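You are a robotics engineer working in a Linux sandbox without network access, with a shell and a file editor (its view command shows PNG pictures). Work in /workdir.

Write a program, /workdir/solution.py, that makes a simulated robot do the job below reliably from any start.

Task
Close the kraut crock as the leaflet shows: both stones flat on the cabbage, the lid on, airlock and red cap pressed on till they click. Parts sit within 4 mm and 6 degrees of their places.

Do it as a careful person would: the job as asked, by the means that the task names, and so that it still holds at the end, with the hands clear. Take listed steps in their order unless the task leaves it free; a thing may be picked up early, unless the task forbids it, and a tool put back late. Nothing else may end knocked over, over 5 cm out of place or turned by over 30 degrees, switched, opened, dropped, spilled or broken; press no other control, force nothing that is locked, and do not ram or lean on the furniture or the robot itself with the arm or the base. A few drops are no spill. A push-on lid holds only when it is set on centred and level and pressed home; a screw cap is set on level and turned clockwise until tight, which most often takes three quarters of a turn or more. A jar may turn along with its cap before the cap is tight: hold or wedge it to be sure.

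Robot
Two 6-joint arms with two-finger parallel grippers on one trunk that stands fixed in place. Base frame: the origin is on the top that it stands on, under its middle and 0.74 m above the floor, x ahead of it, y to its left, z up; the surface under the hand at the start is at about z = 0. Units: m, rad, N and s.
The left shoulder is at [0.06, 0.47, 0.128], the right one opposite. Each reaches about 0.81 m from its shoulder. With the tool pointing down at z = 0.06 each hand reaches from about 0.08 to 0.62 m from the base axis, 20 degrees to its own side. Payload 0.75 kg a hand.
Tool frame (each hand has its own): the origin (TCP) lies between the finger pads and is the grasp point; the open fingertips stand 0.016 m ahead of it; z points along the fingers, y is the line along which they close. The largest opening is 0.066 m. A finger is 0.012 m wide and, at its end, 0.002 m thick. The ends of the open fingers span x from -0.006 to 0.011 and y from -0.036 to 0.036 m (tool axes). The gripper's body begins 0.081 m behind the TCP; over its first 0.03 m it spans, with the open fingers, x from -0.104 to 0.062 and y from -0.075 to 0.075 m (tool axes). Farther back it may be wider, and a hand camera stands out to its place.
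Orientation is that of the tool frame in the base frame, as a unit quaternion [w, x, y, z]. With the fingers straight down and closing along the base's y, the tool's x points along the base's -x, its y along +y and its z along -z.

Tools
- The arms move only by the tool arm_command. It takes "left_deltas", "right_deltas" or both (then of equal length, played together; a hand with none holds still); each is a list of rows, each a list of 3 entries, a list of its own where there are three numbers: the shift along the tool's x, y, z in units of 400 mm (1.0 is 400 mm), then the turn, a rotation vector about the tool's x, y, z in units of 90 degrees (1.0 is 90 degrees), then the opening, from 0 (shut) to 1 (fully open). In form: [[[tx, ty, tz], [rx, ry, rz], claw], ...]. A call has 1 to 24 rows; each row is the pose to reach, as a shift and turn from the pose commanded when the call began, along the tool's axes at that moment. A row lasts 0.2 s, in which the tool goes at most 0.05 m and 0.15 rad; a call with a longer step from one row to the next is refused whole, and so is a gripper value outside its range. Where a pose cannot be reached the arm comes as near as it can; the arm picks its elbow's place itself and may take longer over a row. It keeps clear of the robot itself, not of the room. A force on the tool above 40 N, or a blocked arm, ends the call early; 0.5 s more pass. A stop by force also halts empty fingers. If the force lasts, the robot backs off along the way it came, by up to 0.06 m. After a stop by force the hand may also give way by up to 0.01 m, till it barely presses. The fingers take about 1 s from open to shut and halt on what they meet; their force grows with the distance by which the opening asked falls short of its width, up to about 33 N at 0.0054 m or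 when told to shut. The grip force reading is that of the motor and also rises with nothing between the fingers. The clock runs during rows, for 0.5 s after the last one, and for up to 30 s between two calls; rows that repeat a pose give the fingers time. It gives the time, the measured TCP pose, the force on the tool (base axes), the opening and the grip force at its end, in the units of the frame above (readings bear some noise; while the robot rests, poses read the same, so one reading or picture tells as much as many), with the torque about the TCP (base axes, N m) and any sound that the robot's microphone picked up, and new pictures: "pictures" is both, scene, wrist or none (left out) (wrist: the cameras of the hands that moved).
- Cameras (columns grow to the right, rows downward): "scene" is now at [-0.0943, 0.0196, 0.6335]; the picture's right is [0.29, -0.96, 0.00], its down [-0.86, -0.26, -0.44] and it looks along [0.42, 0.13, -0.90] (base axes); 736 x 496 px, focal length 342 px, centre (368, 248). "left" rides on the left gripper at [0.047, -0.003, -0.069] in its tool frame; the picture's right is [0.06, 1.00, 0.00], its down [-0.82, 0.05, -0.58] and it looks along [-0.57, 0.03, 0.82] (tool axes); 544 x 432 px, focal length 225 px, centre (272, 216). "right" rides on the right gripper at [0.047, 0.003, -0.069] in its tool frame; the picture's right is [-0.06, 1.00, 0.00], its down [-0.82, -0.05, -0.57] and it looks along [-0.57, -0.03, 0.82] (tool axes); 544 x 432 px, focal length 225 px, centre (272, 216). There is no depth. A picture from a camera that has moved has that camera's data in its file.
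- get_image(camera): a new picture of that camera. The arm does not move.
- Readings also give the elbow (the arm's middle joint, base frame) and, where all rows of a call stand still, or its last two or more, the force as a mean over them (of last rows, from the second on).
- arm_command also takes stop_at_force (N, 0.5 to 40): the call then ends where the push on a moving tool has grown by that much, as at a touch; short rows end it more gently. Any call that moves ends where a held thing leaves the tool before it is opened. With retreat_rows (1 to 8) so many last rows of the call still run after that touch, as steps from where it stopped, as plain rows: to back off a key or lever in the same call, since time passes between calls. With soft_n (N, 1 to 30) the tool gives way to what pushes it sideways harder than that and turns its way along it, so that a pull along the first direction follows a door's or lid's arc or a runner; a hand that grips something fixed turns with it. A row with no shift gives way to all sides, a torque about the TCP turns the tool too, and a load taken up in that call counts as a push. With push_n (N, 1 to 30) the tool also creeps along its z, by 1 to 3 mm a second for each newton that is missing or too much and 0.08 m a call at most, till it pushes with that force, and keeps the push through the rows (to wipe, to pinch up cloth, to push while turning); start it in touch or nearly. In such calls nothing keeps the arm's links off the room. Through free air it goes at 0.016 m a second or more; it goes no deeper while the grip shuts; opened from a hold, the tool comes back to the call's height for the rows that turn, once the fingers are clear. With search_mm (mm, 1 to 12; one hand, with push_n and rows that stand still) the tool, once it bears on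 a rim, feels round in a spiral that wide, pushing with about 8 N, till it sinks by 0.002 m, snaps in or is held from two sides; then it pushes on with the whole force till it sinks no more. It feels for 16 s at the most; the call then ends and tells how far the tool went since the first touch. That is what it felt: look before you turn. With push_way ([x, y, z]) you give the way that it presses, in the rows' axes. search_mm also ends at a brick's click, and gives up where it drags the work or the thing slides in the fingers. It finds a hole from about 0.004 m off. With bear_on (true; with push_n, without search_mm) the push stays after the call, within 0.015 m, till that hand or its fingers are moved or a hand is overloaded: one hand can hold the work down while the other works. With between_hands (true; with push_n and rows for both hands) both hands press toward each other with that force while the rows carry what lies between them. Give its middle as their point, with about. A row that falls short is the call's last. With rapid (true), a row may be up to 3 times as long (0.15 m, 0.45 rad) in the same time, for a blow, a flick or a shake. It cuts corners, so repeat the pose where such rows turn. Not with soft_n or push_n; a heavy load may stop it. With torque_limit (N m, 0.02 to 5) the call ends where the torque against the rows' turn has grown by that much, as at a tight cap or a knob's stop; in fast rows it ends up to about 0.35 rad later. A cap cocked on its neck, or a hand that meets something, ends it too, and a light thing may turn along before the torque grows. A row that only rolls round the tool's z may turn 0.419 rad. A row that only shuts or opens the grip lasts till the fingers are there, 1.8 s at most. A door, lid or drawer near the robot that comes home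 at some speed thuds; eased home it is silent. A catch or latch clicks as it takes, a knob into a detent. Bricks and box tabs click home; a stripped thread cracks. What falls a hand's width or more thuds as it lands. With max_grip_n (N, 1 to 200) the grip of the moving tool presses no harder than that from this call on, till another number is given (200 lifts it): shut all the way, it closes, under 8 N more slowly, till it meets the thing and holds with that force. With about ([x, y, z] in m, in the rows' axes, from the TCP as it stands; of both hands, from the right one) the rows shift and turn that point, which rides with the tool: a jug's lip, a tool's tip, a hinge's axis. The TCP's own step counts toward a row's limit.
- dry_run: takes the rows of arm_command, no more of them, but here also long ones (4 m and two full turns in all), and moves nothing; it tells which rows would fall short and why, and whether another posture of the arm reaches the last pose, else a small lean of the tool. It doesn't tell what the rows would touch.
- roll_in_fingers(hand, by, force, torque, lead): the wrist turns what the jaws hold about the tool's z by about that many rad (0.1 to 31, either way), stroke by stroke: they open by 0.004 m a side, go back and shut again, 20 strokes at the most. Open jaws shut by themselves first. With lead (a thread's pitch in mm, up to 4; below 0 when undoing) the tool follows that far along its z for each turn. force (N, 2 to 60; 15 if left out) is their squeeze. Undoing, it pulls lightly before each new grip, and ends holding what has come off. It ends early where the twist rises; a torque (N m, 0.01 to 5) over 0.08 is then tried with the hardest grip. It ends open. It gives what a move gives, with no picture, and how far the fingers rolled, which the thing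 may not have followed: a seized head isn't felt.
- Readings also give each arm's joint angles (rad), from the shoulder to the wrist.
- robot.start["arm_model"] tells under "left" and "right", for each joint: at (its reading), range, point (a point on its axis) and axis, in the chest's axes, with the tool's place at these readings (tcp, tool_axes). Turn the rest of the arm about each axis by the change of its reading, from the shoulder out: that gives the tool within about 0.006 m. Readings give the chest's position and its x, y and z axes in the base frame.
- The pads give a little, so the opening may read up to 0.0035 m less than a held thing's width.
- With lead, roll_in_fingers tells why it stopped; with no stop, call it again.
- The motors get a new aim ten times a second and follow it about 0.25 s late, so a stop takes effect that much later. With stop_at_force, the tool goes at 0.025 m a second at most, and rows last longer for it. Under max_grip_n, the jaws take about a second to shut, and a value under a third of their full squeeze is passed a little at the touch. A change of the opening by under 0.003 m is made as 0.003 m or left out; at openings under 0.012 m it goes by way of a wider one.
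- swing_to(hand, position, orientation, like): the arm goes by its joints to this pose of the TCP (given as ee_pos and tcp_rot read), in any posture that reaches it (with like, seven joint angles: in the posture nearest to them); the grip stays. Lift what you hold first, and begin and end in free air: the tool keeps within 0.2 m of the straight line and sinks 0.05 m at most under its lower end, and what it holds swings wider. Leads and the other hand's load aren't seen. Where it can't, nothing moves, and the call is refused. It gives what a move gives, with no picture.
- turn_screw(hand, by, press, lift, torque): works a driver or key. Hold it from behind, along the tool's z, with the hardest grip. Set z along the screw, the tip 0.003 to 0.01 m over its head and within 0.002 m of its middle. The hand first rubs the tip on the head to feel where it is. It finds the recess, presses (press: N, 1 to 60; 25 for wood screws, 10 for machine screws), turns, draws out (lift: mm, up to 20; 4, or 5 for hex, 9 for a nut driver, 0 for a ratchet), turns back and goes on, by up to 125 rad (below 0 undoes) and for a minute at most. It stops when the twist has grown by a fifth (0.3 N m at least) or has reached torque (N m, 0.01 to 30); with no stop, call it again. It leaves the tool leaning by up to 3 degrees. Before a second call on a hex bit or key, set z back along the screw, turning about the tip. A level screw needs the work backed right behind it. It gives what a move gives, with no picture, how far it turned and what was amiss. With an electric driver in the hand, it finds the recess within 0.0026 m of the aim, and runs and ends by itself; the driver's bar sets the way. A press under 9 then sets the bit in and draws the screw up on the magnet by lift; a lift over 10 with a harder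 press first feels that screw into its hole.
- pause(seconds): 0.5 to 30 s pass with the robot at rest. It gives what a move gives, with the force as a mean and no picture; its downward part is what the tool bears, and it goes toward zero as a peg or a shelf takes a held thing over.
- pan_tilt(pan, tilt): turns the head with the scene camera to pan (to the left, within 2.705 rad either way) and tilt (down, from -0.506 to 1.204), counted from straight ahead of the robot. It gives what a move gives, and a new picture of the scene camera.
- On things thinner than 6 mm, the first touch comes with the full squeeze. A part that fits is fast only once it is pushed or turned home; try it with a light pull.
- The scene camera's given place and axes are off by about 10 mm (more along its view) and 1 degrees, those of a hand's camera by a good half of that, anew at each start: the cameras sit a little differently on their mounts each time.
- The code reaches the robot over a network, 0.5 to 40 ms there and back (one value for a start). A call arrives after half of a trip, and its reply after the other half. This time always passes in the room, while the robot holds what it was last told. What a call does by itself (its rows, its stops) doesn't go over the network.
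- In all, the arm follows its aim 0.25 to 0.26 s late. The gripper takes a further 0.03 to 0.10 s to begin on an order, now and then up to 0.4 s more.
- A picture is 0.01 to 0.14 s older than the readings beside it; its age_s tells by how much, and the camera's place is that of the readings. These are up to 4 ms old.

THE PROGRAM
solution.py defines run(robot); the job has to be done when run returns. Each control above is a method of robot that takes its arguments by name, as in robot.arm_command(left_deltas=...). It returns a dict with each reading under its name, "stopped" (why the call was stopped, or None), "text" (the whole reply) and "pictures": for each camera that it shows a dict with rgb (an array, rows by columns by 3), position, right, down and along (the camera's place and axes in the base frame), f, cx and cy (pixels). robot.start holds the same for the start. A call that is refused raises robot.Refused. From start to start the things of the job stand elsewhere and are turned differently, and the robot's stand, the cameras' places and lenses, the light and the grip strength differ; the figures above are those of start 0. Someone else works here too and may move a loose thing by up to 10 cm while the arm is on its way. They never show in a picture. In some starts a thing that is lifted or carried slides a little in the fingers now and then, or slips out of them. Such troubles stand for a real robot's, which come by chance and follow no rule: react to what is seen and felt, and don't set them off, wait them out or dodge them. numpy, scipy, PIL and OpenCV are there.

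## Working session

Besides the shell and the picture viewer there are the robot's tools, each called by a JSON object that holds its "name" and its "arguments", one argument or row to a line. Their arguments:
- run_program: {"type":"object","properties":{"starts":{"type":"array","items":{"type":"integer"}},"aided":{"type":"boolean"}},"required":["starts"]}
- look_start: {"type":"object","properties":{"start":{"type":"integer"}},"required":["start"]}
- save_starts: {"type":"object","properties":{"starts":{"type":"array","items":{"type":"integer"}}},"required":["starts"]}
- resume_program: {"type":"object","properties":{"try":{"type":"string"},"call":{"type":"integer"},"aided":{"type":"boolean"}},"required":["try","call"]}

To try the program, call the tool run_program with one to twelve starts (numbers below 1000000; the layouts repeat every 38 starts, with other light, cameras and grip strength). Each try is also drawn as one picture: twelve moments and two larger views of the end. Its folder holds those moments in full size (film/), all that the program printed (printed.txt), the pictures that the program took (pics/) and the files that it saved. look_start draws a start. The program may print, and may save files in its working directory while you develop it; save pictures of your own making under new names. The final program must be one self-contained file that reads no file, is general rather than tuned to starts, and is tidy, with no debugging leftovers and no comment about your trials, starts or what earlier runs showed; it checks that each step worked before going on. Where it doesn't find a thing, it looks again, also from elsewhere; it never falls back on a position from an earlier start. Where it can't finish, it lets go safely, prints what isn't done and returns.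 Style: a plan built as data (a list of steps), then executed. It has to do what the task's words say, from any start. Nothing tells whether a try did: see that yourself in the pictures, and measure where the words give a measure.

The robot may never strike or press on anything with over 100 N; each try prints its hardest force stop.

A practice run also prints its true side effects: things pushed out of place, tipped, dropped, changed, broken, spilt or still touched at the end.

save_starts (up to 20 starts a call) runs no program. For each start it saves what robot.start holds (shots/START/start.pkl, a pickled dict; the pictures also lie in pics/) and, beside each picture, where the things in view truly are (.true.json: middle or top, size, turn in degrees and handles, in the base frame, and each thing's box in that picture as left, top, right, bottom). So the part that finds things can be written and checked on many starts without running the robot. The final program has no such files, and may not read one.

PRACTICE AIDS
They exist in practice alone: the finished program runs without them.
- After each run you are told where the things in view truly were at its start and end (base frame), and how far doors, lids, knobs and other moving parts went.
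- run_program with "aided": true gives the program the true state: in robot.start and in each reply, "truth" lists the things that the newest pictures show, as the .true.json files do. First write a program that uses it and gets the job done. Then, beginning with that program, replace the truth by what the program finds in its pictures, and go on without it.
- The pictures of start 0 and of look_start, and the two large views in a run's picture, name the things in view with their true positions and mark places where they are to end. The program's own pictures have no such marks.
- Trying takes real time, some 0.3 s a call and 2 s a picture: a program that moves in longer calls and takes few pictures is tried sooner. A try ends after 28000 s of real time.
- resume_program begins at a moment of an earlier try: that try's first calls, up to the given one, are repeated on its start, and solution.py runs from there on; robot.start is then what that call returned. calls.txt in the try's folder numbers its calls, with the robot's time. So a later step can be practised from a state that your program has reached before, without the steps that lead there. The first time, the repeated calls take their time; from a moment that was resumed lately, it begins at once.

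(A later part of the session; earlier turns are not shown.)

```bash
cd /workdir; sed -n 520,1090p solution.py
```

```text
    def frames(self, joints):
        """The frames of the six links and of the tool."""
        return list(itertools.accumulate(self.links(joints) + [LINK_TO_TOOL], np.matmul))

    def tool(self, joints):
        return self.frames(joints)[-1]

    def jacobian(self, joints):
        *links, tool = self.frames(joints)
        axes = np.array([link[:3, axis] for link, axis in zip(links, JOINT_AXES)]) * self.senses[:, None]
        return np.vstack([np.cross(axes, [tool[:3, 3] - link[:3, 3] for link in links]).T, axes.T])

    def solve(self, tool):
        """Joint angles with the wrist bent the usual way; NaN where the tool is out of reach."""
        x, y, z = np.moveaxis(tool[..., :3, 3] - HAND_LINK * tool[..., :3, 2] - self.shoulder, -1, 0)
        upper, crank = norm(UPPER_LINK), np.arctan2(UPPER_LINK[0], UPPER_LINK[2])
        cosine = (x * x + y * y + z * z - upper ** 2 - FORE_LINK ** 2) / (2 * upper * FORE_LINK)
        bend = np.arccos(np.clip(cosine, -1, 1))
        lean = np.arctan2(np.hypot(x, y), z) - np.arctan2(FORE_LINK * np.sin(bend), upper + FORE_LINK * np.cos(bend))
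        forearm = spin(2, np.arctan2(y, x)) @ spin(1, lean + bend - np.pi / 2)
        wrist = np.swapaxes(forearm, -1, -2) @ tool[..., :3, :3] @ LINK_TO_TOOL[:3, :3].T
        angles = [np.arctan2(y, x), lean - crank, bend + crank, np.arctan2(wrist[..., 1, 0], -wrist[..., 2, 0]),
                  np.arccos(np.clip(wrist[..., 0, 0], -1, 1)), np.arctan2(wrist[..., 0, 1], wrist[..., 0, 2])]
        return np.where(abs(cosine)[..., None] < 1, np.stack(angles, -1) * self.senses, np.nan)

    def correction(self, joints, twist, damping):
        """The small change of the joint angles that gives the tool this twist."""
        weights = np.array([1, 1, 1, 0.1, 0.1, 0.1])
        jacobian = self.jacobian(joints) * weights[:, None]
        return np.linalg.solve(jacobian.T @ jacobian + damping ** 2 * np.eye(6), jacobian.T @ (twist * weights))

    def aim(self, joints, trend, load):
        """What to tell the soft, sticky joints so that they come to these angles, moving by trend.

        load is the downward force on the tool; below zero the tool presses down on something.
        """
        links, jacobian = self.frames(joints), self.jacobian(joints)
        moments = np.cumsum([link[:3, :3] @ moment for link, moment in zip(links, LINK_MOMENTS)][::-1], axis=0)[::-1]
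        sag = GIVE * ((np.cross(EZ, moments) * jacobian[3:].T).sum(1) - load * jacobian[2])
        return joints - sag + np.tanh(trend / 0.003) * (SLACK + SLACK_UNDER_LOAD * abs(sag))

    def burden(self, joints, load):
        """The torque that the shoulder needs to hold up the arm and its load."""
        *links, tool = self.frames(joints)
        moment = sum(link[..., :3, :3] @ moment for link, moment in zip(links, LINK_MOMENTS))
        return ((moment + load * (tool[..., :3, 3] - self.shoulder)) * links[0][..., :3, 0]).sum(-1)

    def balls(self, joints, opening):
        """The middles of the balls that stand for the hand and the arm; BALL_RADII holds their radii."""
        frames = self.frames(joints)
        finger = FINGER_BALLS[:, :3] + EY * opening / 2
        groups = ((6, finger), (6, finger * [1, -1, 1]), (6, PALM_BALLS), (2, FOREARM_BALLS), (1, UPPER_ARM_BALLS))
        return np.concatenate([apply(frames[link], balls[:, :3]) for link, balls in groups], axis=-2)


# ---------------------------------------------------------------- what is known of where things are

def both_ways(rotation):
    return np.kron(np.eye(2), rotation)


def sigmas(shift, turn):
    """Standard deviations of a twist, from millimetres and degrees (one number or three for each)."""
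    return np.r_[np.broadcast_to(shift, 3) * MM, np.broadcast_to(turn, 3) * DEG]


class Belief:
    """A Kalman filter over a tree of frames: links, cameras and parts. The root, None, is the table.

    Each frame lies in its parent at told @ fix. told comes from readings, fix is learnt from pictures.
    """

    def __init__(self):
        self.parent, self.told, self.fix, self.slot = {}, {}, {}, {}
        self.covariance = np.zeros((0, 0))

    def put(self, name, parent, told, spread=np.zeros(6)):
        """Enter a frame anew, with the standard deviations spread in its own axes."""
        if name not in self.slot:
            self.slot[name] = slice(len(self.covariance), len(self.covariance) + 6)
            self.covariance = np.pad(self.covariance, (0, 6))
        self.parent[name], self.told[name], self.fix[name] = parent, told, np.eye(4)
        self.fade(name, 0, spread)

    def line(self, name):
        return [] if name is None else self.line(self.parent[name]) + [name]

    def where(self, name, viewer=None):
        frame = np.eye(4) if viewer is None else inv(self.where(viewer))
        for link in self.line(name):
            frame = frame @ self.told[link] @ self.fix[link]
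        return frame

    def _jacobian(self, name, viewer):
        """How the twist of name against viewer, in the viewer's axes, depends on the errors of all frames."""
        origin, jacobian = self.where(name)[:3, 3], np.zeros((6, len(self.covariance)))
        for sign, end in ((1, name), (-1, viewer)):
            frame = np.eye(4)
            for link in self.line(end):
                frame = frame @ self.told[link] @ self.fix[link]
                block = both_ways(frame[:3, :3])
                block[:3, 3:] = np.cross(frame[:3, :3].T, origin - frame[:3, 3]).T
                jacobian[:, self.slot[link]] += sign * block
        return both_ways(self.where(viewer)[:3, :3].T) @ jacobian

    def spread(self, name, viewer=None):
        jacobian = self._jacobian(name, viewer)
        return jacobian @ self.covariance @ jacobian.T

    def loosen(self, name, spread):
        """Allow for a move of name in its parent, with these standard deviations in the table's axes."""
        turn = both_ways(self.where(name)[:3, :3].T) * spread
        self.covariance[self.slot[name], self.slot[name]] += turn @ turn.T

    def fade(self, name, keep, spread):
        """Keep only a share of what was learnt about a frame whose error wanders within spread."""
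        slot = self.slot[name]
        self.fix[name] = nudged(np.eye(4), keep * twist_between(np.eye(4), self.fix[name]))
        self.covariance[slot] *= keep
        self.covariance[:, slot] *= keep
        self.covariance[slot, slot] += (1 - keep ** 2) * np.diag(spread ** 2)

    def attach(self, name, parent):
        """From now on name moves with parent."""
        local, change = self.where(name, parent), np.eye(len(self.covariance))
        change[self.slot[name]] = both_ways(local[:3, :3].T) @ self._jacobian(name, parent)
        self.covariance = change @ self.covariance @ change.T
        self.parent[name], self.told[name], self.fix[name] = parent, local, np.eye(4)

    def surprise(self, name, viewer, match):
        """The squared distance, in standard deviations, of a match from what was expected."""
        twist = twist_between(self.where(name, viewer), match.frame)
        spread = self.spread(name, viewer) + match.bias
        return twist @ np.linalg.solve(np.eye(6) + match.information @ spread, match.information @ twist)

    def learn(self, name, viewer, match):
        soften = inv(np.eye(6) + match.information @ match.bias)
        information, pull, total = soften @ match.information, soften @ match.pull, 0 * self.covariance[0]
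        for _ in range(2):
            jacobian = self._jacobian(name, viewer)
            shared = self.covariance @ jacobian.T
            gain = shared @ inv(np.eye(6) + information @ jacobian @ shared)
            miss = twist_between(self.where(name, viewer), match.frame) + jacobian @ total
            step = gain @ (information @ miss + pull) - total
            total += step
            for link, slot in self.slot.items():
                self.fix[link] = self.fix[link] @ nudged(np.eye(4), step[slot])
        self.covariance -= gain @ information @ shared.T
        self.covariance = (self.covariance + self.covariance.T) / 2


# ---------------------------------------------------------------- the robot: hands and cameras

FULL_OPENING = 0.066
JOINT_ERRORS = (1.5, 0.5, 0.5, 3, 2, 3)
WANDER = sigmas(1.0, 0.3)
SCENE_CAMERA_ERROR = sigmas((8, 8, 14), 1)
HEAD_TILT = 1.0


class Trouble(Exception):
    """A step did not go as planned."""


class Blocked(Trouble):
    """There is no free way for a hand."""


class Hand:
    """One arm with its gripper: joints is what it reads, aim what it was last told."""

    def __init__(self, rig, name, start):
        self.rig, self.belief, self.name, self.camera = rig, rig.belief, name, name + ' camera'
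        self.arm = Arm(np.add(start['arm_model'][name]['point'][1], start['chest position']))
        self.joints = np.delete(start[name + '_joint angles'], 2)
        self.load, self.opening, self.asked = 0.0, FULL_OPENING, FULL_OPENING
        self.aim = self.arm.aim(self.joints, 0, self.load)
        self.home = self.arm.solve(self.arm.foot @ pose(DOWN, (0.22, 0, 0.28)))
        self.shunned = []  # postures in which something went wrong
        self.links = [f'{name} link {k}' for k in range(6)]
        for link, parent, axis, error in zip(self.links, [None] + self.links, JOINT_AXES, JOINT_ERRORS):
            shift, skew = (0.4, 0.1) if parent else (2, 0.3)
            self.belief.put(link, parent, np.eye(4), sigmas(shift, skew + np.eye(3)[axis] * error))
        self.belief.put(name, self.links[-1], LINK_TO_TOOL, WANDER)
        self.read(start)
        mount = inv(self.tool) @ camera_frame(start['pictures'][name])
        self.belief.put(self.camera, name, mount, sigmas(5, 0.45))

    @property
    def tool(self):
        return self.belief.where(self.name)

    @property
    def posture(self):
        """The joint angles with what was learnt about their errors."""
        errors = [rotvec(self.belief.fix[link][:3, :3])[axis] for link, axis in zip(self.links, JOINT_AXES)]
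        return self.joints + errors * self.arm.senses

    @property
    def at_home(self):
        return abs(self.home - self.posture).max() < 0.2

    def read(self, reply):
        turn = Rotation.from_quat(np.roll(reply[self.name + '_tcp_rot'], -1)).as_matrix()
        joints = np.delete(reply[self.name + '_joint angles'], 2)
        miss = twist_between(self.arm.tool(joints), pose(turn, reply[self.name + '_ee_pos']))
        joints = joints + self.arm.correction(joints, miss, 0.01)
        self.belief.fade(self.name, np.exp(-norm(joints - self.joints)), WANDER)
        self.belief.told.update(zip(self.links, self.arm.links(joints)))
        self.joints, self.opening = joints, reply[self.name + '_opening']

    def joints_for(self, tool, joints):
        """The readings, near joints, at which the tool truly stands as given."""
        for _ in range(12):
            frames = [link @ self.belief.fix[name] for name, link in zip(self.links, self.arm.links(joints))]
            reached = np.linalg.multi_dot(frames + [LINK_TO_TOOL, self.belief.fix[self.name]])
            joints = joints + self.arm.correction(joints, twist_between(reached, tool), 0.02)
        return joints

    def rows(self, aims):
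        """The argument of a call that leads through these joint angles."""
        start = inv(self.arm.tool(self.aim))
        rows = [[(step[:3, 3] / 0.4).tolist(), (rotvec(step[:3, :3]) * 2 / np.pi).tolist(), self.asked / FULL_OPENING]
                for step in start @ self.arm.tool(np.array(aims))]
        return {self.name + '_deltas': rows}

    def meets_body(self, via, goal):
        """Ask the robot, without moving, if it would keep the arm from these joint angles."""
        aims = [*np.linspace(self.aim, via, 13)[1:], self.arm.aim(goal, goal - via, 0)]
        try:
            return 'body' in self.rig.robot.dry_run(**self.rows(aims))['text']
        except self.rig.robot.Refused:
            return False

    def play(self, aims):
        """Send these joint angles, one set for each row, and return the reply."""
        reply = self.rig.call('arm_command', **self.rows(aims))
        self.aim = self.joints if reply['stopped'] else aims[-1]
        if 'out of reach' in reply['text']:
            self.rest()
        return reply

    def _paced(self, corners, speed):
        """Joint angles along the corners, a row apart, easing in and out."""
        dense = np.vstack([np.linspace(a, b, 40) for a, b in zip(corners, corners[1:])])
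        tools = self.arm.tool(dense)
        shifts = np.linalg.norm(np.diff(tools[:, :3, 3], axis=0), axis=1)
        turns = np.linalg.norm(np.diff(tools[:, :3, :3], axis=0), axis=(1, 2)) / np.sqrt(2)
        swings = abs(np.diff(dense, axis=0)).max(1)
        clock = np.r_[0, np.cumsum(np.max([shifts / (0.2 * speed), turns / 0.115, swings / 0.15], axis=0) + 1e-9)]
        count = int(np.ceil(clock[-1] + min(2, clock[-1])))
        strides = np.minimum(np.minimum(np.arange(1, count + 1), np.arange(count, 0, -1)), 3)
        times = np.cumsum(strides) / strides.sum() * clock[-1]
        return np.array([np.interp(times, clock, column) for column in dense.T]).T

    def follow(self, corners, speed=0.15):
        """Move through free air by way of these joint angles."""
        path = self._paced([self.joints, *corners], speed)
        trends = np.diff([self.joints, *path], axis=0) * len(path)
        aims = [self.arm.aim(joints, trend, self.load) for joints, trend in zip(path, trends)]
        for part in np.array_split(aims + aims[-1:], 1 + len(aims) // 24):
            reply = self.play(part)
            if reply['stopped']:
                raise Trouble(f'the {self.name} hand was stopped: {reply["stopped"]}')
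        if abs(path[-1] - self.joints).max() > 0.08:
            raise Trouble(f'the {self.name} arm fell short')
        self.aim = self.aim - 0.4 * np.clip(path[-1] - self.joints, -0.02, 0.02)

    def move(self, tool, speed=0.08):
        """Move the tool along a short straight line."""
        start, corners = self.tool, [self.joints]
        for share in (0.25, 0.5, 0.75, 1):
            corners.append(self.joints_for(nudged(start, share * twist_between(start, tool)), corners[-1]))
        self.follow(corners[1:], speed)

    def press(self, tool, force):
        """Press down with this force, keeping over the given frame."""
        joints = self.joints_for(shifted(tool, EZ * (self.tool - tool)[2, 3]), self.joints)
        trend = self.arm.correction(joints, np.r_[-0.02 * EZ * (force > 0), 0, 0, 0], 0.01)
        aim = self.arm.aim(joints, trend, -force)
        return not self.play([*np.linspace(self.aim, aim, 5)[1:], aim, aim, aim])['stopped']

    def rest(self):
        """Tell the arm to stay just where it is."""
        self.aim = self.arm.aim(self.joints, 0, self.load)
        tool = self.arm.tool(self.aim)
        self.rig.call('swing_to', hand=self.name, position=tool[:3, 3].tolist(),
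                      orientation=np.roll(Rotation.from_matrix(tool[:3, :3]).as_quat(), 1).tolist(),
                      like=np.insert(self.aim, 2, 0).tolist())

    def grip(self, opening):
        self.asked = float(np.clip(opening, 0, FULL_OPENING))
        self.play([self.arm.aim(self.joints, 0, self.load)] * 8)


class Rig:
    """The robot, and what is believed about it and the things around it."""

    def __init__(self, robot):
        self.robot, self.belief, self.reply = robot, Belief(), robot.start
        self.hands = [Hand(self, name, robot.start) for name in ('left', 'right')]
        self.belief.put('scene camera', None, np.eye(4), SCENE_CAMERA_ERROR)
        self.pan, self.clicked = None, False

    def call(self, control, **arguments):
        try:
            self.reply = getattr(self.robot, control)(**arguments)
        except self.robot.Refused as refusal:
            raise Trouble(f'{control} was refused: {refusal}') from refusal
        for hand in self.hands:
            hand.read(self.reply)
        self.clicked |= any(line.startswith('heard') and ('snap' in line or 'click' in line)
                            for line in self.reply['text'].splitlines())
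        return self.reply

    def picture(self, camera):
        return self.robot.get_image(camera=camera)['pictures'][camera]

    def calibrate(self, hand):
        """Learn from the outline of the fingers how the hand's camera sits."""
        sight = Sight(self.picture(hand.name), hand.name, darks_only=True)
        pair = hand.name, hand.camera
        match = fit(sight, Fingers(hand.opening), self.belief.where(*pair), self.belief.spread(*pair))
        if match.quality > 0.55:
            self.belief.learn(*pair, match)
        return match.quality > 0.55

    def hand_sight(self, hand):
        sight = Sight(self.picture(hand.name), hand.name)
        sight.hidden = Fingers(hand.opening).shadow(sight, self.belief.where(hand.name, hand.camera))
        return sight

    def scene_sight(self, pan=0.0):
        if pan == self.pan:
            sight = Sight(self.picture('scene'))
        else:
            sight = Sight(self.call('pan_tilt', pan=pan, tilt=HEAD_TILT)['pictures']['scene'])
            self.belief.fade('scene camera', 0.98, SCENE_CAMERA_ERROR)
            self.pan = pan
        self.belief.told[sight.camera] = sight.told
        view = self.belief.where(None, sight.camera)
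        balls = [ball for hand in self.hands for ball in zip(hand.arm.balls(hand.posture, hand.opening), BALL_RADII)]
        balls += [(share * MAST_TOP, MAST_RADIUS if share else MAST_FOOT_RADIUS) for share in np.linspace(0, 1, 16)]
        rings = [circle(radius, apply(view, middle), radius)[0] for middle, radius in balls]
        feet = [apply(view @ hand.arm.foot, hull(ARM_FOOT)) for hand in self.hands]
        sight.hidden = sight.silhouettes(rings + feet)
        return sight


# ---------------------------------------------------------------- the things on the table

class Looks(NamedTuple):
    """How a thing is told from the table, seen from above."""
    lines: list  # corners in millimetres, anticlockwise round what has more of the tint
    level: float  # the height of these lines
    tint: tuple  # weights of red over green, green over blue, and brightness
    glossy: bool = False  # either side of a line may have more of the tint


class Handling(NamedTuple):
    """How a thing is held."""
    grips: np.ndarray  # frames of the tool in that of the thing
    awkward: np.ndarray  # a cost for each grip
    blind: np.ndarray  # a further cost where it gives the hand's camera a poor view of the seat
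    width: float  # the opening that a good grip reads
    gape: float  # the opening before the grip
    let_go: float  # the opening after it
    weight: float
    hold: float = 26  # the push that the grip passes on without sliding


class Kind(NamedTuple):
    shape: object
    looks: Looks  # None for what stands up facing the robot and is found by its edges
    yaws: range = range(1)  # the turns that look different, in degrees
    rest: np.ndarray = np.eye(4)  # how it lies on its spot of the table
    handling: Handling = None
    hollow: Turned = None  # the edges that it shows only when it is upside down


def arc(radius, start=0, end=360):
    return spin(2, np.linspace(start, end, 33) * DEG)[:, :2, 0] * radius


def grips_from_above(point, turns, seating):
    """The fingertips at this point (mm), for each turn and each lean of the hand; the seating leans show the seat."""
    choices = np.array(list(itertools.product(turns, range(-40, 41, 10))))
    turn, pitch = choices.T * DEG
    frames = pose(spin(2, turn) @ spin(1, -pitch) @ DOWN, np.multiply(point, MM))
    blind = np.where(np.isin(choices[:, 1], seating), 0, np.inf)
    return frames @ pose(None, np.array([-2.5, 0, -9]) * MM), 3 * pitch ** 2, blind


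def grips_from_beside(heights, turns, pitches):
    """The tool across the thing's z, its camera toward the foot or away; the first height is the one to seat it by."""
    choices = np.array(list(itertools.product(heights, turns, pitches, (0, 180))))
    height, turn, pitch, roll = (choices * [MM, DEG, DEG, DEG]).T
    frames = pose(spin(2, turn) @ np.array([-EZ, EX, -EY]).T @ spin(1, pitch), np.outer(height, EZ))
    awkward = 6 * turn ** 2 + 3 * pitch ** 2 + (height != height[0])
    blind = np.where((roll == 0) & (pitch > 0) & (height == height[0]), 10 * (pitch - 30 * DEG) ** 2, np.inf)
    return frames @ pose(spin(2, roll)) @ pose(None, np.array([-2, 0, -4]) * MM), awkward, blind


WEIGHT_STONE = Kind(
    STONE, Looks([[*arc(67.7, 2, 178), (67.7, 2)]], 14 * MM, (-8, 0, 1)), range(0, 360, 10),
    handling=Handling(*grips_from_above((0, 30, 25), (0, 180), range(-30, 31, 10)), 13.7 * MM, 36 * MM, 22 * MM, 2.7))
KINDS = {
    'crock': Kind(CROCK, Looks([arc(79), arc(71)], 124 * MM, (4, 3, 1), glossy=True)),
    'leaflet': Kind(LEAFLET, None, range(-130, -49, 5),
                    rest=pose(spin(0, 60 * DEG)) @ pose(None, np.array([0, 152.5, -2]) * MM)),
    'lid': Kind(
        LID, Looks([arc(79)], 12 * MM, (5, 3, 1), glossy=True),
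        handling=Handling(*grips_from_above((0, 0, 31), range(0, 360, 20), range(-20, 41, 10)),
                          39.6 * MM, 60 * MM, 60 * MM, 4)),
    'stone 1': WEIGHT_STONE,
    'stone 2': WEIGHT_STONE,
    'cap': Kind(
        CAP, Looks([arc(20)], 10 * MM, (2, -0.5, 0)),
        handling=Handling(*grips_from_above((0, 0, 10.5), range(0, 360, 10), range(-10, 41, 10)),
                          37.4 * MM, 52 * MM, 60 * MM, 0.05, hold=15), hollow=CAP_HOLLOW),
    'airlock': Kind(
        AIRLOCK, Looks([[(-38, -5), (-16, -5), (-16, -17), (39, -17), (39, 17), (-16, 17), (-16, 5), (-38, 5),
                         (-38, -5)]], 16 * MM, (-3, -1, 0)), range(0, 360, 15),
        rest=pose(np.array([EY, EZ, EX]).T, np.array([-38, 0, 16]) * MM),
        handling=Handling(*grips_from_beside((52, 33, 67), range(-20, 21, 10), range(-25, 36, 10)),
                          30.4 * MM, 43 * MM, 60 * MM, 0.2)),
    'block': Kind(BLOCK, Looks([[(-35, -30), (35, -30), (35, 30), (-35, 30), (-35, -30)]], 28 * MM, (0, 0, 3)),
                  range(0, 180, 10)),
}


# ---------------------------------------------------------------- finding a thing anywhere on the table

MAP_CELL = 3 * MM
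MAP = np.stack(np.meshgrid(np.arange(-0.2, 0.76, MAP_CELL), np.arange(-0.75, 0.75, MAP_CELL), 0), -1)[:, :, 0]


def stencil(lines, yaw, power):
    """A small map of the lines' inward directions, as complex numbers raised to this power."""
    lines = [np.pad(line, ((0, 0), (0, 1))) * MM @ spin(2, yaw).T for line in lines]
    points, ways = joined([stroke(a, b, int(norm(b - a) / MM) + 1) for line in lines for a, b in zip(line, line[1:])])
    cells = np.round(points / MAP_CELL).astype(int)
    half = abs(cells).max()
    out = np.zeros((2 * half + 1, 2 * half + 1), np.complex64)
    np.add.at(out, (cells[:, 1] + half, cells[:, 0] + half), (1j * ways[:, 0] - ways[:, 1]) ** power / len(points))
    return out


def spots_by_tint(sight, view, kind, taken, count=4):
    """(score, frame) of the spots where the picture, laid on the table, best shows the looks of this kind."""
    looks = kind.looks
    pixels = sight.pixels(apply(view, MAP + EZ * looks.level))
    red, green, blue = cv2.split(np.log(sample(sight.smooth, pixels) + 8))
    tints = np.dstack([red - green, green - blue, (red + green + blue) / 3]) * np.float32(looks.tint)
    along_y, along_x = np.gradient(cv2.GaussianBlur(tints, (0, 0), 0.9), axis=(0, 1))
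    power = 2 if looks.glossy else 1
    slope = ((along_x + 1j * along_y) ** power).sum(2)
    slope *= sight.shows(pixels) * (1 - sample(np.float32(taken), pixels)) / np.hypot(abs(slope), 0.1 ** power)
    scores = []
    for yaw in kind.yaws:
        pattern = stencil(looks.lines, yaw * DEG, power)
        scores.append(sum(cv2.filter2D(part(slope), -1, part(pattern), borderType=cv2.BORDER_CONSTANT)
                          for part in (np.real, np.imag)))
    best, turn = np.max(scores, 0), np.argmax(scores, 0)
    for _ in range(count):
        row, column = np.unravel_index(best.argmax(), best.shape)
        yield best[row, column], pose(spin(2, kind.yaws[turn[row, column]] * DEG), MAP[row, column]) @ kind.rest
        cv2.circle(best, (int(column), int(row)), max(8, len(pattern) // 10), 0, -1)


def spots_by_edges(sight, view, shape, frames, count=4):
    """(score, frame) for those of the frames in which the edges of a shape best lie on those of the picture."""
    points, ways = shape.edges(inv(view @ frames[0])[:3, 3], 0.05)
    scores = []
    for some in np.array_split(view @ frames, 1 + len(frames) // 2000):
        pixels, ahead = (sight.pixels(apply(some, each)) for each in (points, points + MM * ways))
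        scores.extend(sight.on_edges(pixels, (ahead - pixels)[..., ::-1] * [1, -1], 3).mean(1))
    scores, corners = np.array(scores), apply(frames, points[::len(points) // 5])
    for _ in range(count):
        best = scores.argmax()
        yield scores[best], frames[best]
        scores[abs(corners - corners[best]).max((1, 2)) < 0.15 * np.ptp(points)] = 0


def facing_frames(kind):
    """Frames all over the table in which a thing of this kind faces the robot."""
    places = MAP[::5, ::5].reshape(-1, 1, 3)
    yaws = np.arctan2(places[..., 1], places[..., 0]) + np.array(kind.yaws) * DEG
    return pose(spin(2, yaws), places).reshape(-1, 4, 4) @ kind.rest


def tumbled_frames(middle, shift, tilt, count=15000):
    """Random frames, turned any way about the vertical, with these standard deviations (mm, degrees)."""
    random = np.random.default_rng(0)
    twists = random.normal(size=(count, 6)) * sigmas(shift, tilt) * random.uniform(0.1, 1.4, (count, 1))
    turns = Rotation.from_rotvec(twists[:, 3:]).as_matrix() @ spin(2, random.uniform(0, 2 * np.pi, count))
    return pose(turns, middle + twists[:, :3])


# ---------------------------------------------------------------- keeping track of the things

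GOOD_FIT, GOOD_FIND, SURPRISING = 0.52, 1.3, 22
SHIFT_LEAD, SWING_LEAD = 0.06, 0.15  # by how much an unexpected fit has to be better than the expected one


def sliding(name, shift, turn):
    """The spread of a thing that slides and turns on a level surface."""
    return sigmas((shift, shift, 0), (0, 0, turn if len(KINDS[name].yaws) > 1 else 0))


class World:
    """Where the things are. A thing is lost until it is found, and again when it is not seen where it should be."""

    def __init__(self, rig):
        self.rig, self.belief, self.lost = rig, rig.belief, set(KINDS)
        self.handled = set()  # parts that have been lifted, and so may lie anywhere

    def knows(self, name):
        return name in self.belief.parent and not self.lost.intersection(self.belief.line(name))

    def held_by(self, hand):
        return next((name for name in KINDS if self.belief.parent.get(name) == hand.name), None)

    def gape_for(self, name):
        handling = KINDS[name].handling
        return handling.let_go if self.belief.parent[name] else handling.gape

    def marker(self, name):
        """What is seen of a thing: of the closed crock, its lid."""
        return 'lid' if self.belief.parent.get('lid') == name and 'lid' not in self.lost else name

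    def screens(self, sight, but):
        return [(kind.shape, self.belief.where(name, sight.camera))
                for name, kind in KINDS.items() if name != but and self.knows(name)]

    def match_near(self, sight, name, screens):
        """The best fit round the expected place; a part in the looking hand may have swung between the pads."""
        pair, shape = (name, sight.camera), KINDS[name].shape
        guess, spread = self.belief.where(*pair), self.belief.spread(*pair)
        match = fit(sight, shape, guess, 2 * spread + np.diag(sigmas(3, 2) ** 2), screens)
        if match.quality < GOOD_FIT or self.belief.surprise(*pair, match) > SURPRISING:
            near = fit(sight, shape, guess, spread, screens)
            match = match if (match.quality - near.quality) * match.share > SHIFT_LEAD else near
        if self.belief.parent[name] == sight.hand is not None and match.quality < GOOD_FIT + SWING_LEAD:
            pads = backed(self.belief.where(sight.hand, sight.camera), -9 * MM)
            swings = pads @ pose(spin(1, np.array([-40, -20, 20, 40]) * DEG)) @ inv(pads) @ guess
            swung = max((fit(sight, shape, frame, np.diag(sigmas(3, 5) ** 2), screens) for frame in swings),
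                        key=lambda each: each.quality)
            if swung.quality > match.quality + SWING_LEAD and swung.share > 0.8 * match.share:
                return swung
        return match

    def observe(self, sight, name):
        """Learn from a thing near its expected place: True if it is there, False if not, None if it is hidden."""
        pair, screens = (name, sight.camera), self.screens(sight, name)
        guess = self.belief.where(*pair)
        expected = Outline(sight, KINDS[name].shape, guess, screens)
        if len(expected.points) < 16 or expected.share < 0.15:
            return None
        match = self.match_near(sight, name, screens)
        if match.quality > GOOD_FIT + 0.08 and match.share > 0.3 and self.belief.surprise(*pair, match) > SURPRISING:
            base = self.belief.line(name)[0]
            if base in KINDS:
                self.belief.loosen(base, sliding(base, 6, 6))
                self.belief.loosen(name, sigmas(1, 1) * (base != name))
            elif self.belief.parent[name] == sight.hand:
                self.belief.loosen(name, sigmas(4, 5 + norm(twist_between(guess, match.frame)[3:]) / DEG))
        if match.quality < GOOD_FIT or self.belief.surprise(*pair, match) > 2 * SURPRISING:
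            return False if expected.share > 0.5 else None
        self.belief.learn(*pair, match)
```

```bash
cd /workdir; sed -n 1090,1430p solution.py
```

```text
        self.belief.learn(*pair, match)
        return True

    def best_match(self, sight, name, spots, tilt=2):
        """(merit, match, frame) for the best of these (score, frame) pairs."""
        kind, view, screens = KINDS[name], self.belief.where(None, sight.camera), self.screens(sight, name)
        outside = hull(kind.shape)
        turn = both_ways(view[:3, :3]) @ sliding(name, 0, 8)
        best = 0, None, None
        for score, frame in spots:
            guess = view @ frame
            if any(shape.distance(apply(inv(other) @ guess, outside.mean(0))) < 5 * MM for shape, other in screens):
                continue
            ray = np.r_[guess[:3, 3] * 0.02 + unit(guess[:3, 3]) * 0.004, 0, 0, 0]
            spread = np.diag(sigmas(2 + 50 * outside[:, 0].max(), tilt) ** 2) + np.outer(turn, turn)
            match = fit(sight, kind.shape, guess, spread + np.outer(ray, ray), screens)
            merit = score / max(match.share, 0.6) ** 0.5 + match.quality * min(1, 2 * match.share)
            if match.quality > GOOD_FIT and merit > best[0]:
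                best = merit, match, frame
        return best

    def detect(self, sight, name):
        """Look for a lost thing all over the table."""
        marker, view = self.marker(name), self.belief.where(None, sight.camera)
        kind, lift = KINDS[marker], np.eye(4) if marker == name else self.belief.where(marker, name)
        taken = sight.silhouettes([apply(frame, hull(shape)) for shape, frame in self.screens(sight, name)])
        if kind.looks:
            spots = spots_by_tint(sight, view @ pose(None, EZ * lift[2, 3]), kind, taken)
        else:
            spots = spots_by_edges(sight, view, kind.shape, facing_frames(kind))
        merit, match, frame = self.best_match(sight, marker, [(score, spot @ lift) for score, spot in spots])
        if merit < GOOD_FIND:
            return
        if name not in self.belief.parent or self.belief.line(name) != [name] \
                or self.belief.surprise(marker, sight.camera, match) > SURPRISING:
            self.belief.put(name, None, frame @ inv(lift))
            self.belief.loosen(name, sliding(name, 60, 30))
        if self.belief.surprise(marker, sight.camera, match) < 2 * SURPRISING:
            self.belief.learn(marker, sight.camera, match)
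            self.lost.discard(name)

    def detect_at_crock(self, sight, step):
        """Look for a lost part about its seat and on top of the crock, however it lies."""
        name, kind, support, view = step.part, KINDS[step.part], step.onto, self.belief.where(None, sight.camera)
        seat = apply(self.belief.where(support), EZ * step.height)
        top = apply(self.belief.where('crock'), EZ * (0.125 if support == 'crock' else 0.135))
        spots = [spot for frames in (tumbled_frames(seat, 12, 12), tumbled_frames(top, (50, 50, 3), 6) @ kind.rest)
                 for spot in spots_by_edges(sight, view, kind.shape, frames)]
        merit, match, _ = self.best_match(sight, name, spots, tilt=8)
        if merit > GOOD_FIND and match.quality > GOOD_FIT + 0.1:
            self.belief.put(name, support, self.belief.where(sight.camera, support) @ match.frame, sigmas(10, 15))
            self.belief.learn(name, sight.camera, match)
            self.lost.discard(name)

    def review(self, sight):
        """Check the things on the table against a picture, and look for those that are lost."""
        for name in KINDS:
            if self.knows(name) and self.belief.parent[name] is None:
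                if self.observe(sight, self.marker(name)) is False:
                    self.lost.add(name)
        for name in KINDS:
            if name in self.lost and (KINDS[name].looks or not sight.hand):
                self.detect(sight, name)
        for step in PLAN:
            if step.part in self.lost & self.handled and self.knows(step.onto) and sight.hand:
                self.detect_at_crock(sight, step)


# ---------------------------------------------------------------- choosing grips and ways

LOWEST = np.array([-2.5, -1.6, 0.45, -2.0, 0.25, -2.88])
HIGHEST = np.array([2.5, 1.15, 2.85, 2.0, 2.12, 2.88])
EASE = np.array([0.1, 0.1, 0.25, 0.3, 0.12, 0.12])
ROOM = 0.015  # the gap over which the cost of passing near something fades
RELAY_COST, LIFT = 3.0, 0.04
BODY_MARGINS = (6 * MM, 3 * MM, 0)
SHOULDER_STRENGTH = 8.8  # N m


def strain(joints):
    """The cost of a posture; infinite where it is out of reach."""
    margin = np.nan_to_num(np.minimum(joints - LOWEST, HIGHEST - joints), nan=-1)
    return np.where(margin.min(-1) < 0, np.inf, 2.5 * np.exp(-abs(margin) / EASE).sum(-1))


def rod_distance(points, start, end):
    share = np.clip((points - start) @ (end - start) / norm(end - start) ** 2, 0, 1)
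    return np.linalg.norm(points - start - share[..., None] * (end - start), axis=-1)


class Planner:
    """Postures and ways for one hand that keep clear of everything but the part that it handles."""

    def __init__(self, world, hand, part=None, other_at_home=True):
        self.hand, self.arm, belief = hand, hand.arm, world.belief
        self.bodies = [(kind.shape, inv(belief.where(name))) for name, kind in KINDS.items()
                       if name in belief.parent and part not in belief.line(name)]
        self.bodies += [(ARM_FOOT, inv(each.arm.foot)) for each in world.rig.hands]
        other = next(each for each in world.rig.hands if each is not hand)
        frames = other.arm.frames(other.home if other_at_home else other.posture)
        shoulder, _, elbow, wrist, _, _, tool = (frame[:3, 3] for frame in frames)
        self.rods = [(0 * EZ, 1.4 * MAST_TOP, 0.04), (shoulder, elbow, 0.08), (elbow, wrist, 0.06),
                     (wrist, (wrist + tool) / 2, 0.12)]
        self.zones = [(ARM_FOOT_ZONE, inv(self.arm.foot)), (MAST_FOOT_ZONE, np.eye(4))]
        self.errors = hand.posture - hand.joints
        held = world.held_by(hand)
        self.cargo = apply(belief.where(held, hand.name), hull(KINDS[held].shape)) if held else np.zeros((0, 3))

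    def gaps(self, points, radii):
        """The least gap between these balls and each obstacle; the table comes first."""
        distances = [points[..., 2], 0.78 - abs(points[..., 1])]
        distances += [shape.distance(apply(frame, points)) for shape, frame in self.bodies]
        distances += [rod_distance(points, start, end) - radius for start, end, radius in self.rods]
        return np.stack([(distance - radii).min(-1) for distance in distances], -1)

    def arm_gaps(self, joints, opening, cargo=np.zeros((0, 3))):
        """The gaps of the arm and its cargo; last come those to the zones, as the robot itself reckons them."""
        outer = slice(-len(UPPER_ARM_BALLS))
        true, read = self.arm.balls(np.array([joints, joints - self.errors]), opening)[..., outer, :]
        gaps = self.gaps(np.concatenate([true, apply(self.arm.tool(joints), cargo)], -2),
                         np.r_[BALL_RADII[outer], np.full(len(cargo), 2 * MM)])
        zones = [(shape.distance(apply(frame, read)) - BALL_RADII[outer]).min(-1) for shape, frame in self.zones]
        return np.concatenate([gaps, np.stack(zones, -1)], -1)

    def costs(self, tools, opening, rise, load=0.0):
        """The cost of working with the tool at each of these frames, coming from behind or from above."""
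        frames = tools.reshape(-1, 4, 4)
        batches = np.array_split(frames, 1 + len(frames) // 400)
        return np.hstack([self._costs(batch, opening, rise, load) for batch in batches]).reshape(tools.shape[:-2])

    def _costs(self, tools, opening, rise, load):
        stages = [tools, backed(tools, 0.035), backed(tools, 0.07), shifted(tools, EZ * rise)]
        joints = self.arm.solve(np.stack(stages, -3))
        costs = strain(joints - self.errors).max(-1) + np.where(np.ptp(joints, axis=-2).max(-1) < 1, 0, np.inf)
        fine = np.isfinite(costs)
        joints = joints[fine]
        gaps = self.arm_gaps(joints, opening).min(-2)
        spare = SHOULDER_STRENGTH - self.arm.burden(joints, load).max(-1)
        nearness = np.exp(-gaps / ROOM)
        crowding = 4 * nearness[:, 1:-2].sum(-1) + 12 * np.tanh(2 * nearness[:, -2:] ** 2).sum(-1)
        dislike = sum(2 * np.exp(-((joints[:, 0] - posture) ** 2).sum(-1) / 0.15) for posture in self.hand.shunned)
        barred = (gaps[:, :-2].min(-1) < 0) | (gaps.min(-1) < -20 * MM) | (spare < 0)
        costs[fine] += np.where(barred, np.inf, crowding + dislike + 3 * np.exp(-2 * spare))
        return costs

    def refusals(self, tool):
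        """The cost of a frame from which the robot says that it would keep the hand, or nearly so."""
        joints = self.arm.solve(tool)
        gaps = self.arm_gaps(joints, self.hand.opening)[-2:]
        if gaps.min() > 2 * ROOM:
            return 0
        inward = unit((inv(self.zones[gaps.argmin()][1]) - tool)[:3, 3] * [1, 1, 0])
        via = self.raised(joints, 0.17) - self.errors
        for count, margin in enumerate(BODY_MARGINS):
            goal = self.hand.joints_for(shifted(tool, inward * margin), joints - self.errors)
            if not self.hand.meets_body(via, goal):
                return 4 * count ** 2
        return 4 * len(BODY_MARGINS) ** 2

    def raised(self, joints, height, pull=0.0):
        """A posture like this one with the tool at least so high, and nearer to the shoulder by pull."""
        tool = self.arm.tool(joints)
        wrist = tool[:3, 3] - HAND_LINK * tool[:3, 2] - self.arm.shoulder
        lift = max(0, height - tool[2, 3])
        reach = np.sqrt(max(max(0.56, norm(wrist)) ** 2 - (wrist[2] + lift) ** 2, 0.04))
        inward = max(norm(wrist[:2]) - reach, 0) + min(pull, max(norm(wrist[:2]) - 0.2, 0))
        goal = shifted(tool, EZ * lift - heading(bearing(wrist)) * inward)
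        for share in np.r_[1 / np.arange(6, 0, -1), 1]:
            joints = joints + self.arm.correction(joints, share * twist_between(self.arm.tool(joints), goal), 0.02)
        return np.clip(joints, LOWEST + self.errors - 0.03, HIGHEST + self.errors + 0.03)

    def way_to(self, goal):
        """The corners, in joint angles, of the freest short way to this posture."""
        if np.isnan(goal).any():
            raise Blocked(f'the {self.hand.name} hand does not reach that far')
        start, ways, costs = self.hand.posture, [], []
        heights = (0, 0.1, 0.16, 0.22, 0.28, 0.34)
        for pull in (0, 0.1):
            outs, ins = ([self.raised(end, height, pull) for height in heights] for end in (start, goal))
            ways += [[start, out, into, goal] for out, into in itertools.product(outs, ins)]
        opening = max(self.hand.opening, self.hand.asked)
        allowed = np.minimum(self.arm_gaps(np.array([start, goal]), opening, self.cargo).min(0) - 2 * MM, 8 * MM)
        for way in ways:
            path = np.vstack([np.linspace(a, b, 2 + int(norm(b - a) / 0.05)) for a, b in zip(way, way[1:])])
            gaps = self.arm_gaps(path, opening, self.cargo)
            steps = np.linalg.norm(np.gradient(path, axis=0) * [1, 1, 1, 0.3, 0.5, 0.2], axis=1)
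            cost = steps @ (1 + 30 * np.exp(-np.maximum(gaps, 0) / (1.5 * ROOM)).sum(1))
            costs.append(cost if (gaps > allowed).all() else np.inf)
        if np.isinf(min(costs)):
            raise Blocked(f'there is no free way for the {self.hand.name} hand')
        return ways[np.argmin(costs)][1:]

    def way_up(self):
        """The short lift that takes the hand and its cargo best clear of what lies next to them."""
        lifts = EZ * LIFT + np.vstack([0 * EX, spin(2, np.arange(0, 360, 30) * DEG)[..., 0] * 0.4 * LIFT])
        joints = np.nan_to_num(self.arm.solve(shifted(self.hand.tool, lifts * 0.2)))
        gaps = self.arm_gaps(joints, self.hand.opening, self.cargo)[:, 1:].min(1)
        return lifts[np.minimum(gaps, 12 * MM).argmax()]

    def free_spots(self, name):
        """Frames in which a part could be laid on the table, well clear of the other things."""
        kind = KINDS[name]
        places = np.array(list(itertools.product(np.arange(0.12, 0.43, 0.05), np.arange(-0.35, 0.36, 0.05), [0])))
        frames = pose(spin(2, np.arange(0, 360, 30) * DEG), places[:, None]) @ kind.rest
        gaps = self.gaps(apply(frames, hull(kind.shape)), 0)[..., 1:].min(-1)
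        best = np.argsort(0.2 * abs(places[:, 1]) - np.minimum(np.median(gaps, 1), 0.07))[:12]
        return frames[best][gaps[best] > 0.02]


class Routes:
    """The cheapest ways of getting a part to each of some seats: straight there, or laid down once on the way."""

    def __init__(self, world, name, seats, rise):
        handling, belief = KINDS[name].handling, world.belief
        planners = [Planner(world, hand, name) for hand in world.rig.hands]
        grips = [handling.grips] * 2
        awkward, blind = np.tile(handling.awkward, 2), np.tile(handling.blind, 2)
        holder = [planner for planner in planners if world.held_by(planner.hand) == name]
        if holder:
            grips.append(belief.where(holder[0].hand.name, name)[None])
            alike = np.linalg.norm(handling.grips - grips[-1], axis=(1, 2)).argmin()
            planners, awkward, blind = planners + holder, np.r_[awkward, 0], np.r_[blind, blind[alike]]
        choices = [(planner, grip) for planner, some in zip(planners, grips) for grip in some]

        def table(frames, opening, height):
            return np.hstack([planner.costs(frames[:, None] @ some, opening, height, handling.weight)
                              for planner, some in zip(planners, grips)]) + awkward / 2

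        @functools.cache
        def refusals(choice):
            planner, grip = choices[choice]
            return 0 if holder else planner.refusals(belief.where(name) @ grip)

        def cheapest(totals):
            """The least of these costs, and its choice, with what the robot itself says against a grip."""
            best = np.inf, 0
            for choice in np.argsort(totals):
                if totals[choice] < best[0]:
                    best = min(best, (totals[choice] + refusals(choice), choice))
            return best

        if holder:
            take = np.r_[np.full(len(choices) - 1, np.inf), 0]
        else:
            take = table(belief.where(name)[None], world.gape_for(name), LIFT)[0]
        put = table(seats, handling.let_go, rise) + blind
        self.choices = [(planner.hand, grip) for planner, grip in choices]
        self.costs, self.first = map(np.array, zip(*map(cheapest, take + put)))
        self.stops = [None] * len(seats)
        if self.costs.min() < put.min() + RELAY_COST:
            return
        spots = planners[-1].free_spots(name)
        for spot, lay in zip(spots, table(spots, handling.gape, LIFT)):
            cost, first = cheapest(take + lay)
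            costs = cost + RELAY_COST + (lay + put).min(1)
            for seat in np.flatnonzero(costs < self.costs):
                self.costs[seat], self.first[seat], self.stops[seat] = costs[seat], first, spot


# ---------------------------------------------------------------- the job

SEATING_FORCES = (1, 3)
CLICKING_FORCES = (3, 6, 9, 12, 15, 18, 22, 26)
TOP_FORCES = (4, 9, 14, 19, 24, 28, 32, 36, 40)
LEVEL_TOLERANCE, TOUCH_TOLERANCE, UNPRESSED = 4.5 * MM, 4 * MM, 9 * MM
MISS_WEIGHTS = np.array([1, 1, 0.6, 0.04, 0.04, 0.04])
LOOKOUTS = [(x, side * y, 0.24) for side in (1, -1) for x, y in ((0.3, 0.55), (0.45, 0.25), (0.25, 0.2), (0.05, 0.2))]
PANS = (0.0, 0.6, -0.6)
ATTEMPTS = 8
HALF_TURN = pose(spin(2, np.pi))
MEETINGS = np.array([pose(spin(0, side * slope * DEG) @ spin(2, roll * DEG), (x, 0, z))
                     for side in (1, -1) for slope in (70, 90, 110) for roll in range(0, 360, 30)
                     for x in (0.2, 0.3, 0.4) for z in (0.22, 0.3, 0.38)])


class Job:
    def __init__(self, robot):
        self.rig = Rig(robot)
        self.world, self.belief = World(self.rig), self.rig.belief
        self.done, self.busy = [], None

    # Moving about

    def travel(self, hand, posture):
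        *corners, _ = Planner(self.world, hand, self.world.held_by(hand), other_at_home=False).way_to(posture)
        errors = hand.posture - hand.joints
        hand.follow([*(corners - errors), hand.joints_for(hand.arm.tool(posture), posture - errors)])

    def park(self, hand):
        if not hand.at_home:
            self.travel(hand, hand.home)

    def use(self, hand, tool):
        """Make room for a hand that is about to work with its tool at this frame."""
        self.busy = hand, hand.arm.solve(tool)
        for other in self.rig.hands:
            if other is not hand:
                self.park(other)
        return hand

    def reach_over(self, point, part=None):
        """The empty hand, and the frame of its tool, that best put the shut fingertips on this point."""
        tools, awkward, blind = grips_from_above(np.divide(point, MM), range(0, 360, 15), range(0, 41, 10))
        tools, awkward = backed(tools, 7 * MM), awkward + blind
        hands = [hand for hand in self.rig.hands if not self.world.held_by(hand)]
        costs = np.array([Planner(self.world, hand, part).costs(tools, 0, 0.02) + awkward for hand in hands])
        if np.isinf(costs).all():
            raise Blocked('no hand gets there')
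        which, best = np.unravel_index(costs.argmin(), costs.shape)
        return self.use(hands[which], tools[best]), tools[best]

    def steer(self, hand, target, look, tolerance, carried=None):
        """Move and look, until the tool, or the part that it carries, stands at target() within tolerance."""
        for _ in range(4):
            hand.move(target() @ self.belief.where(hand.name, carried or hand.name), speed=0.06)
            before = target()
            look()
            if norm((target() - before)[:3, 3]) > 0.025:
                raise Trouble('the goal has moved')
            miss = norm(twist_between(self.belief.where(carried or hand.name), target()) * MISS_WEIGHTS)
            if tolerance is None or miss < tolerance * MM:
                return
        if miss > 2.5 * tolerance * MM:
            raise Trouble(f'the {hand.name} hand does not get to its place')

    # Looking

    def sights(self):
        """Pictures of the table from more and more places."""
        yield self.rig.scene_sight()
        for hand in self.rig.hands:
            yield self.rig.hand_sight(hand)
        for hand in self.rig.hands:
            self.park(hand)
        for pan in PANS:
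            yield self.rig.scene_sight(pan)
        over_crock = apply(self.belief.where('crock'), [0.19 * EZ, 0.26 * EZ]) if self.world.knows('crock') else []
        for point in (*over_crock, *LOOKOUTS):
            with contextlib.suppress(Blocked):
                hand, tool = self.reach_over(point)
                hand.asked = FULL_OPENING
```

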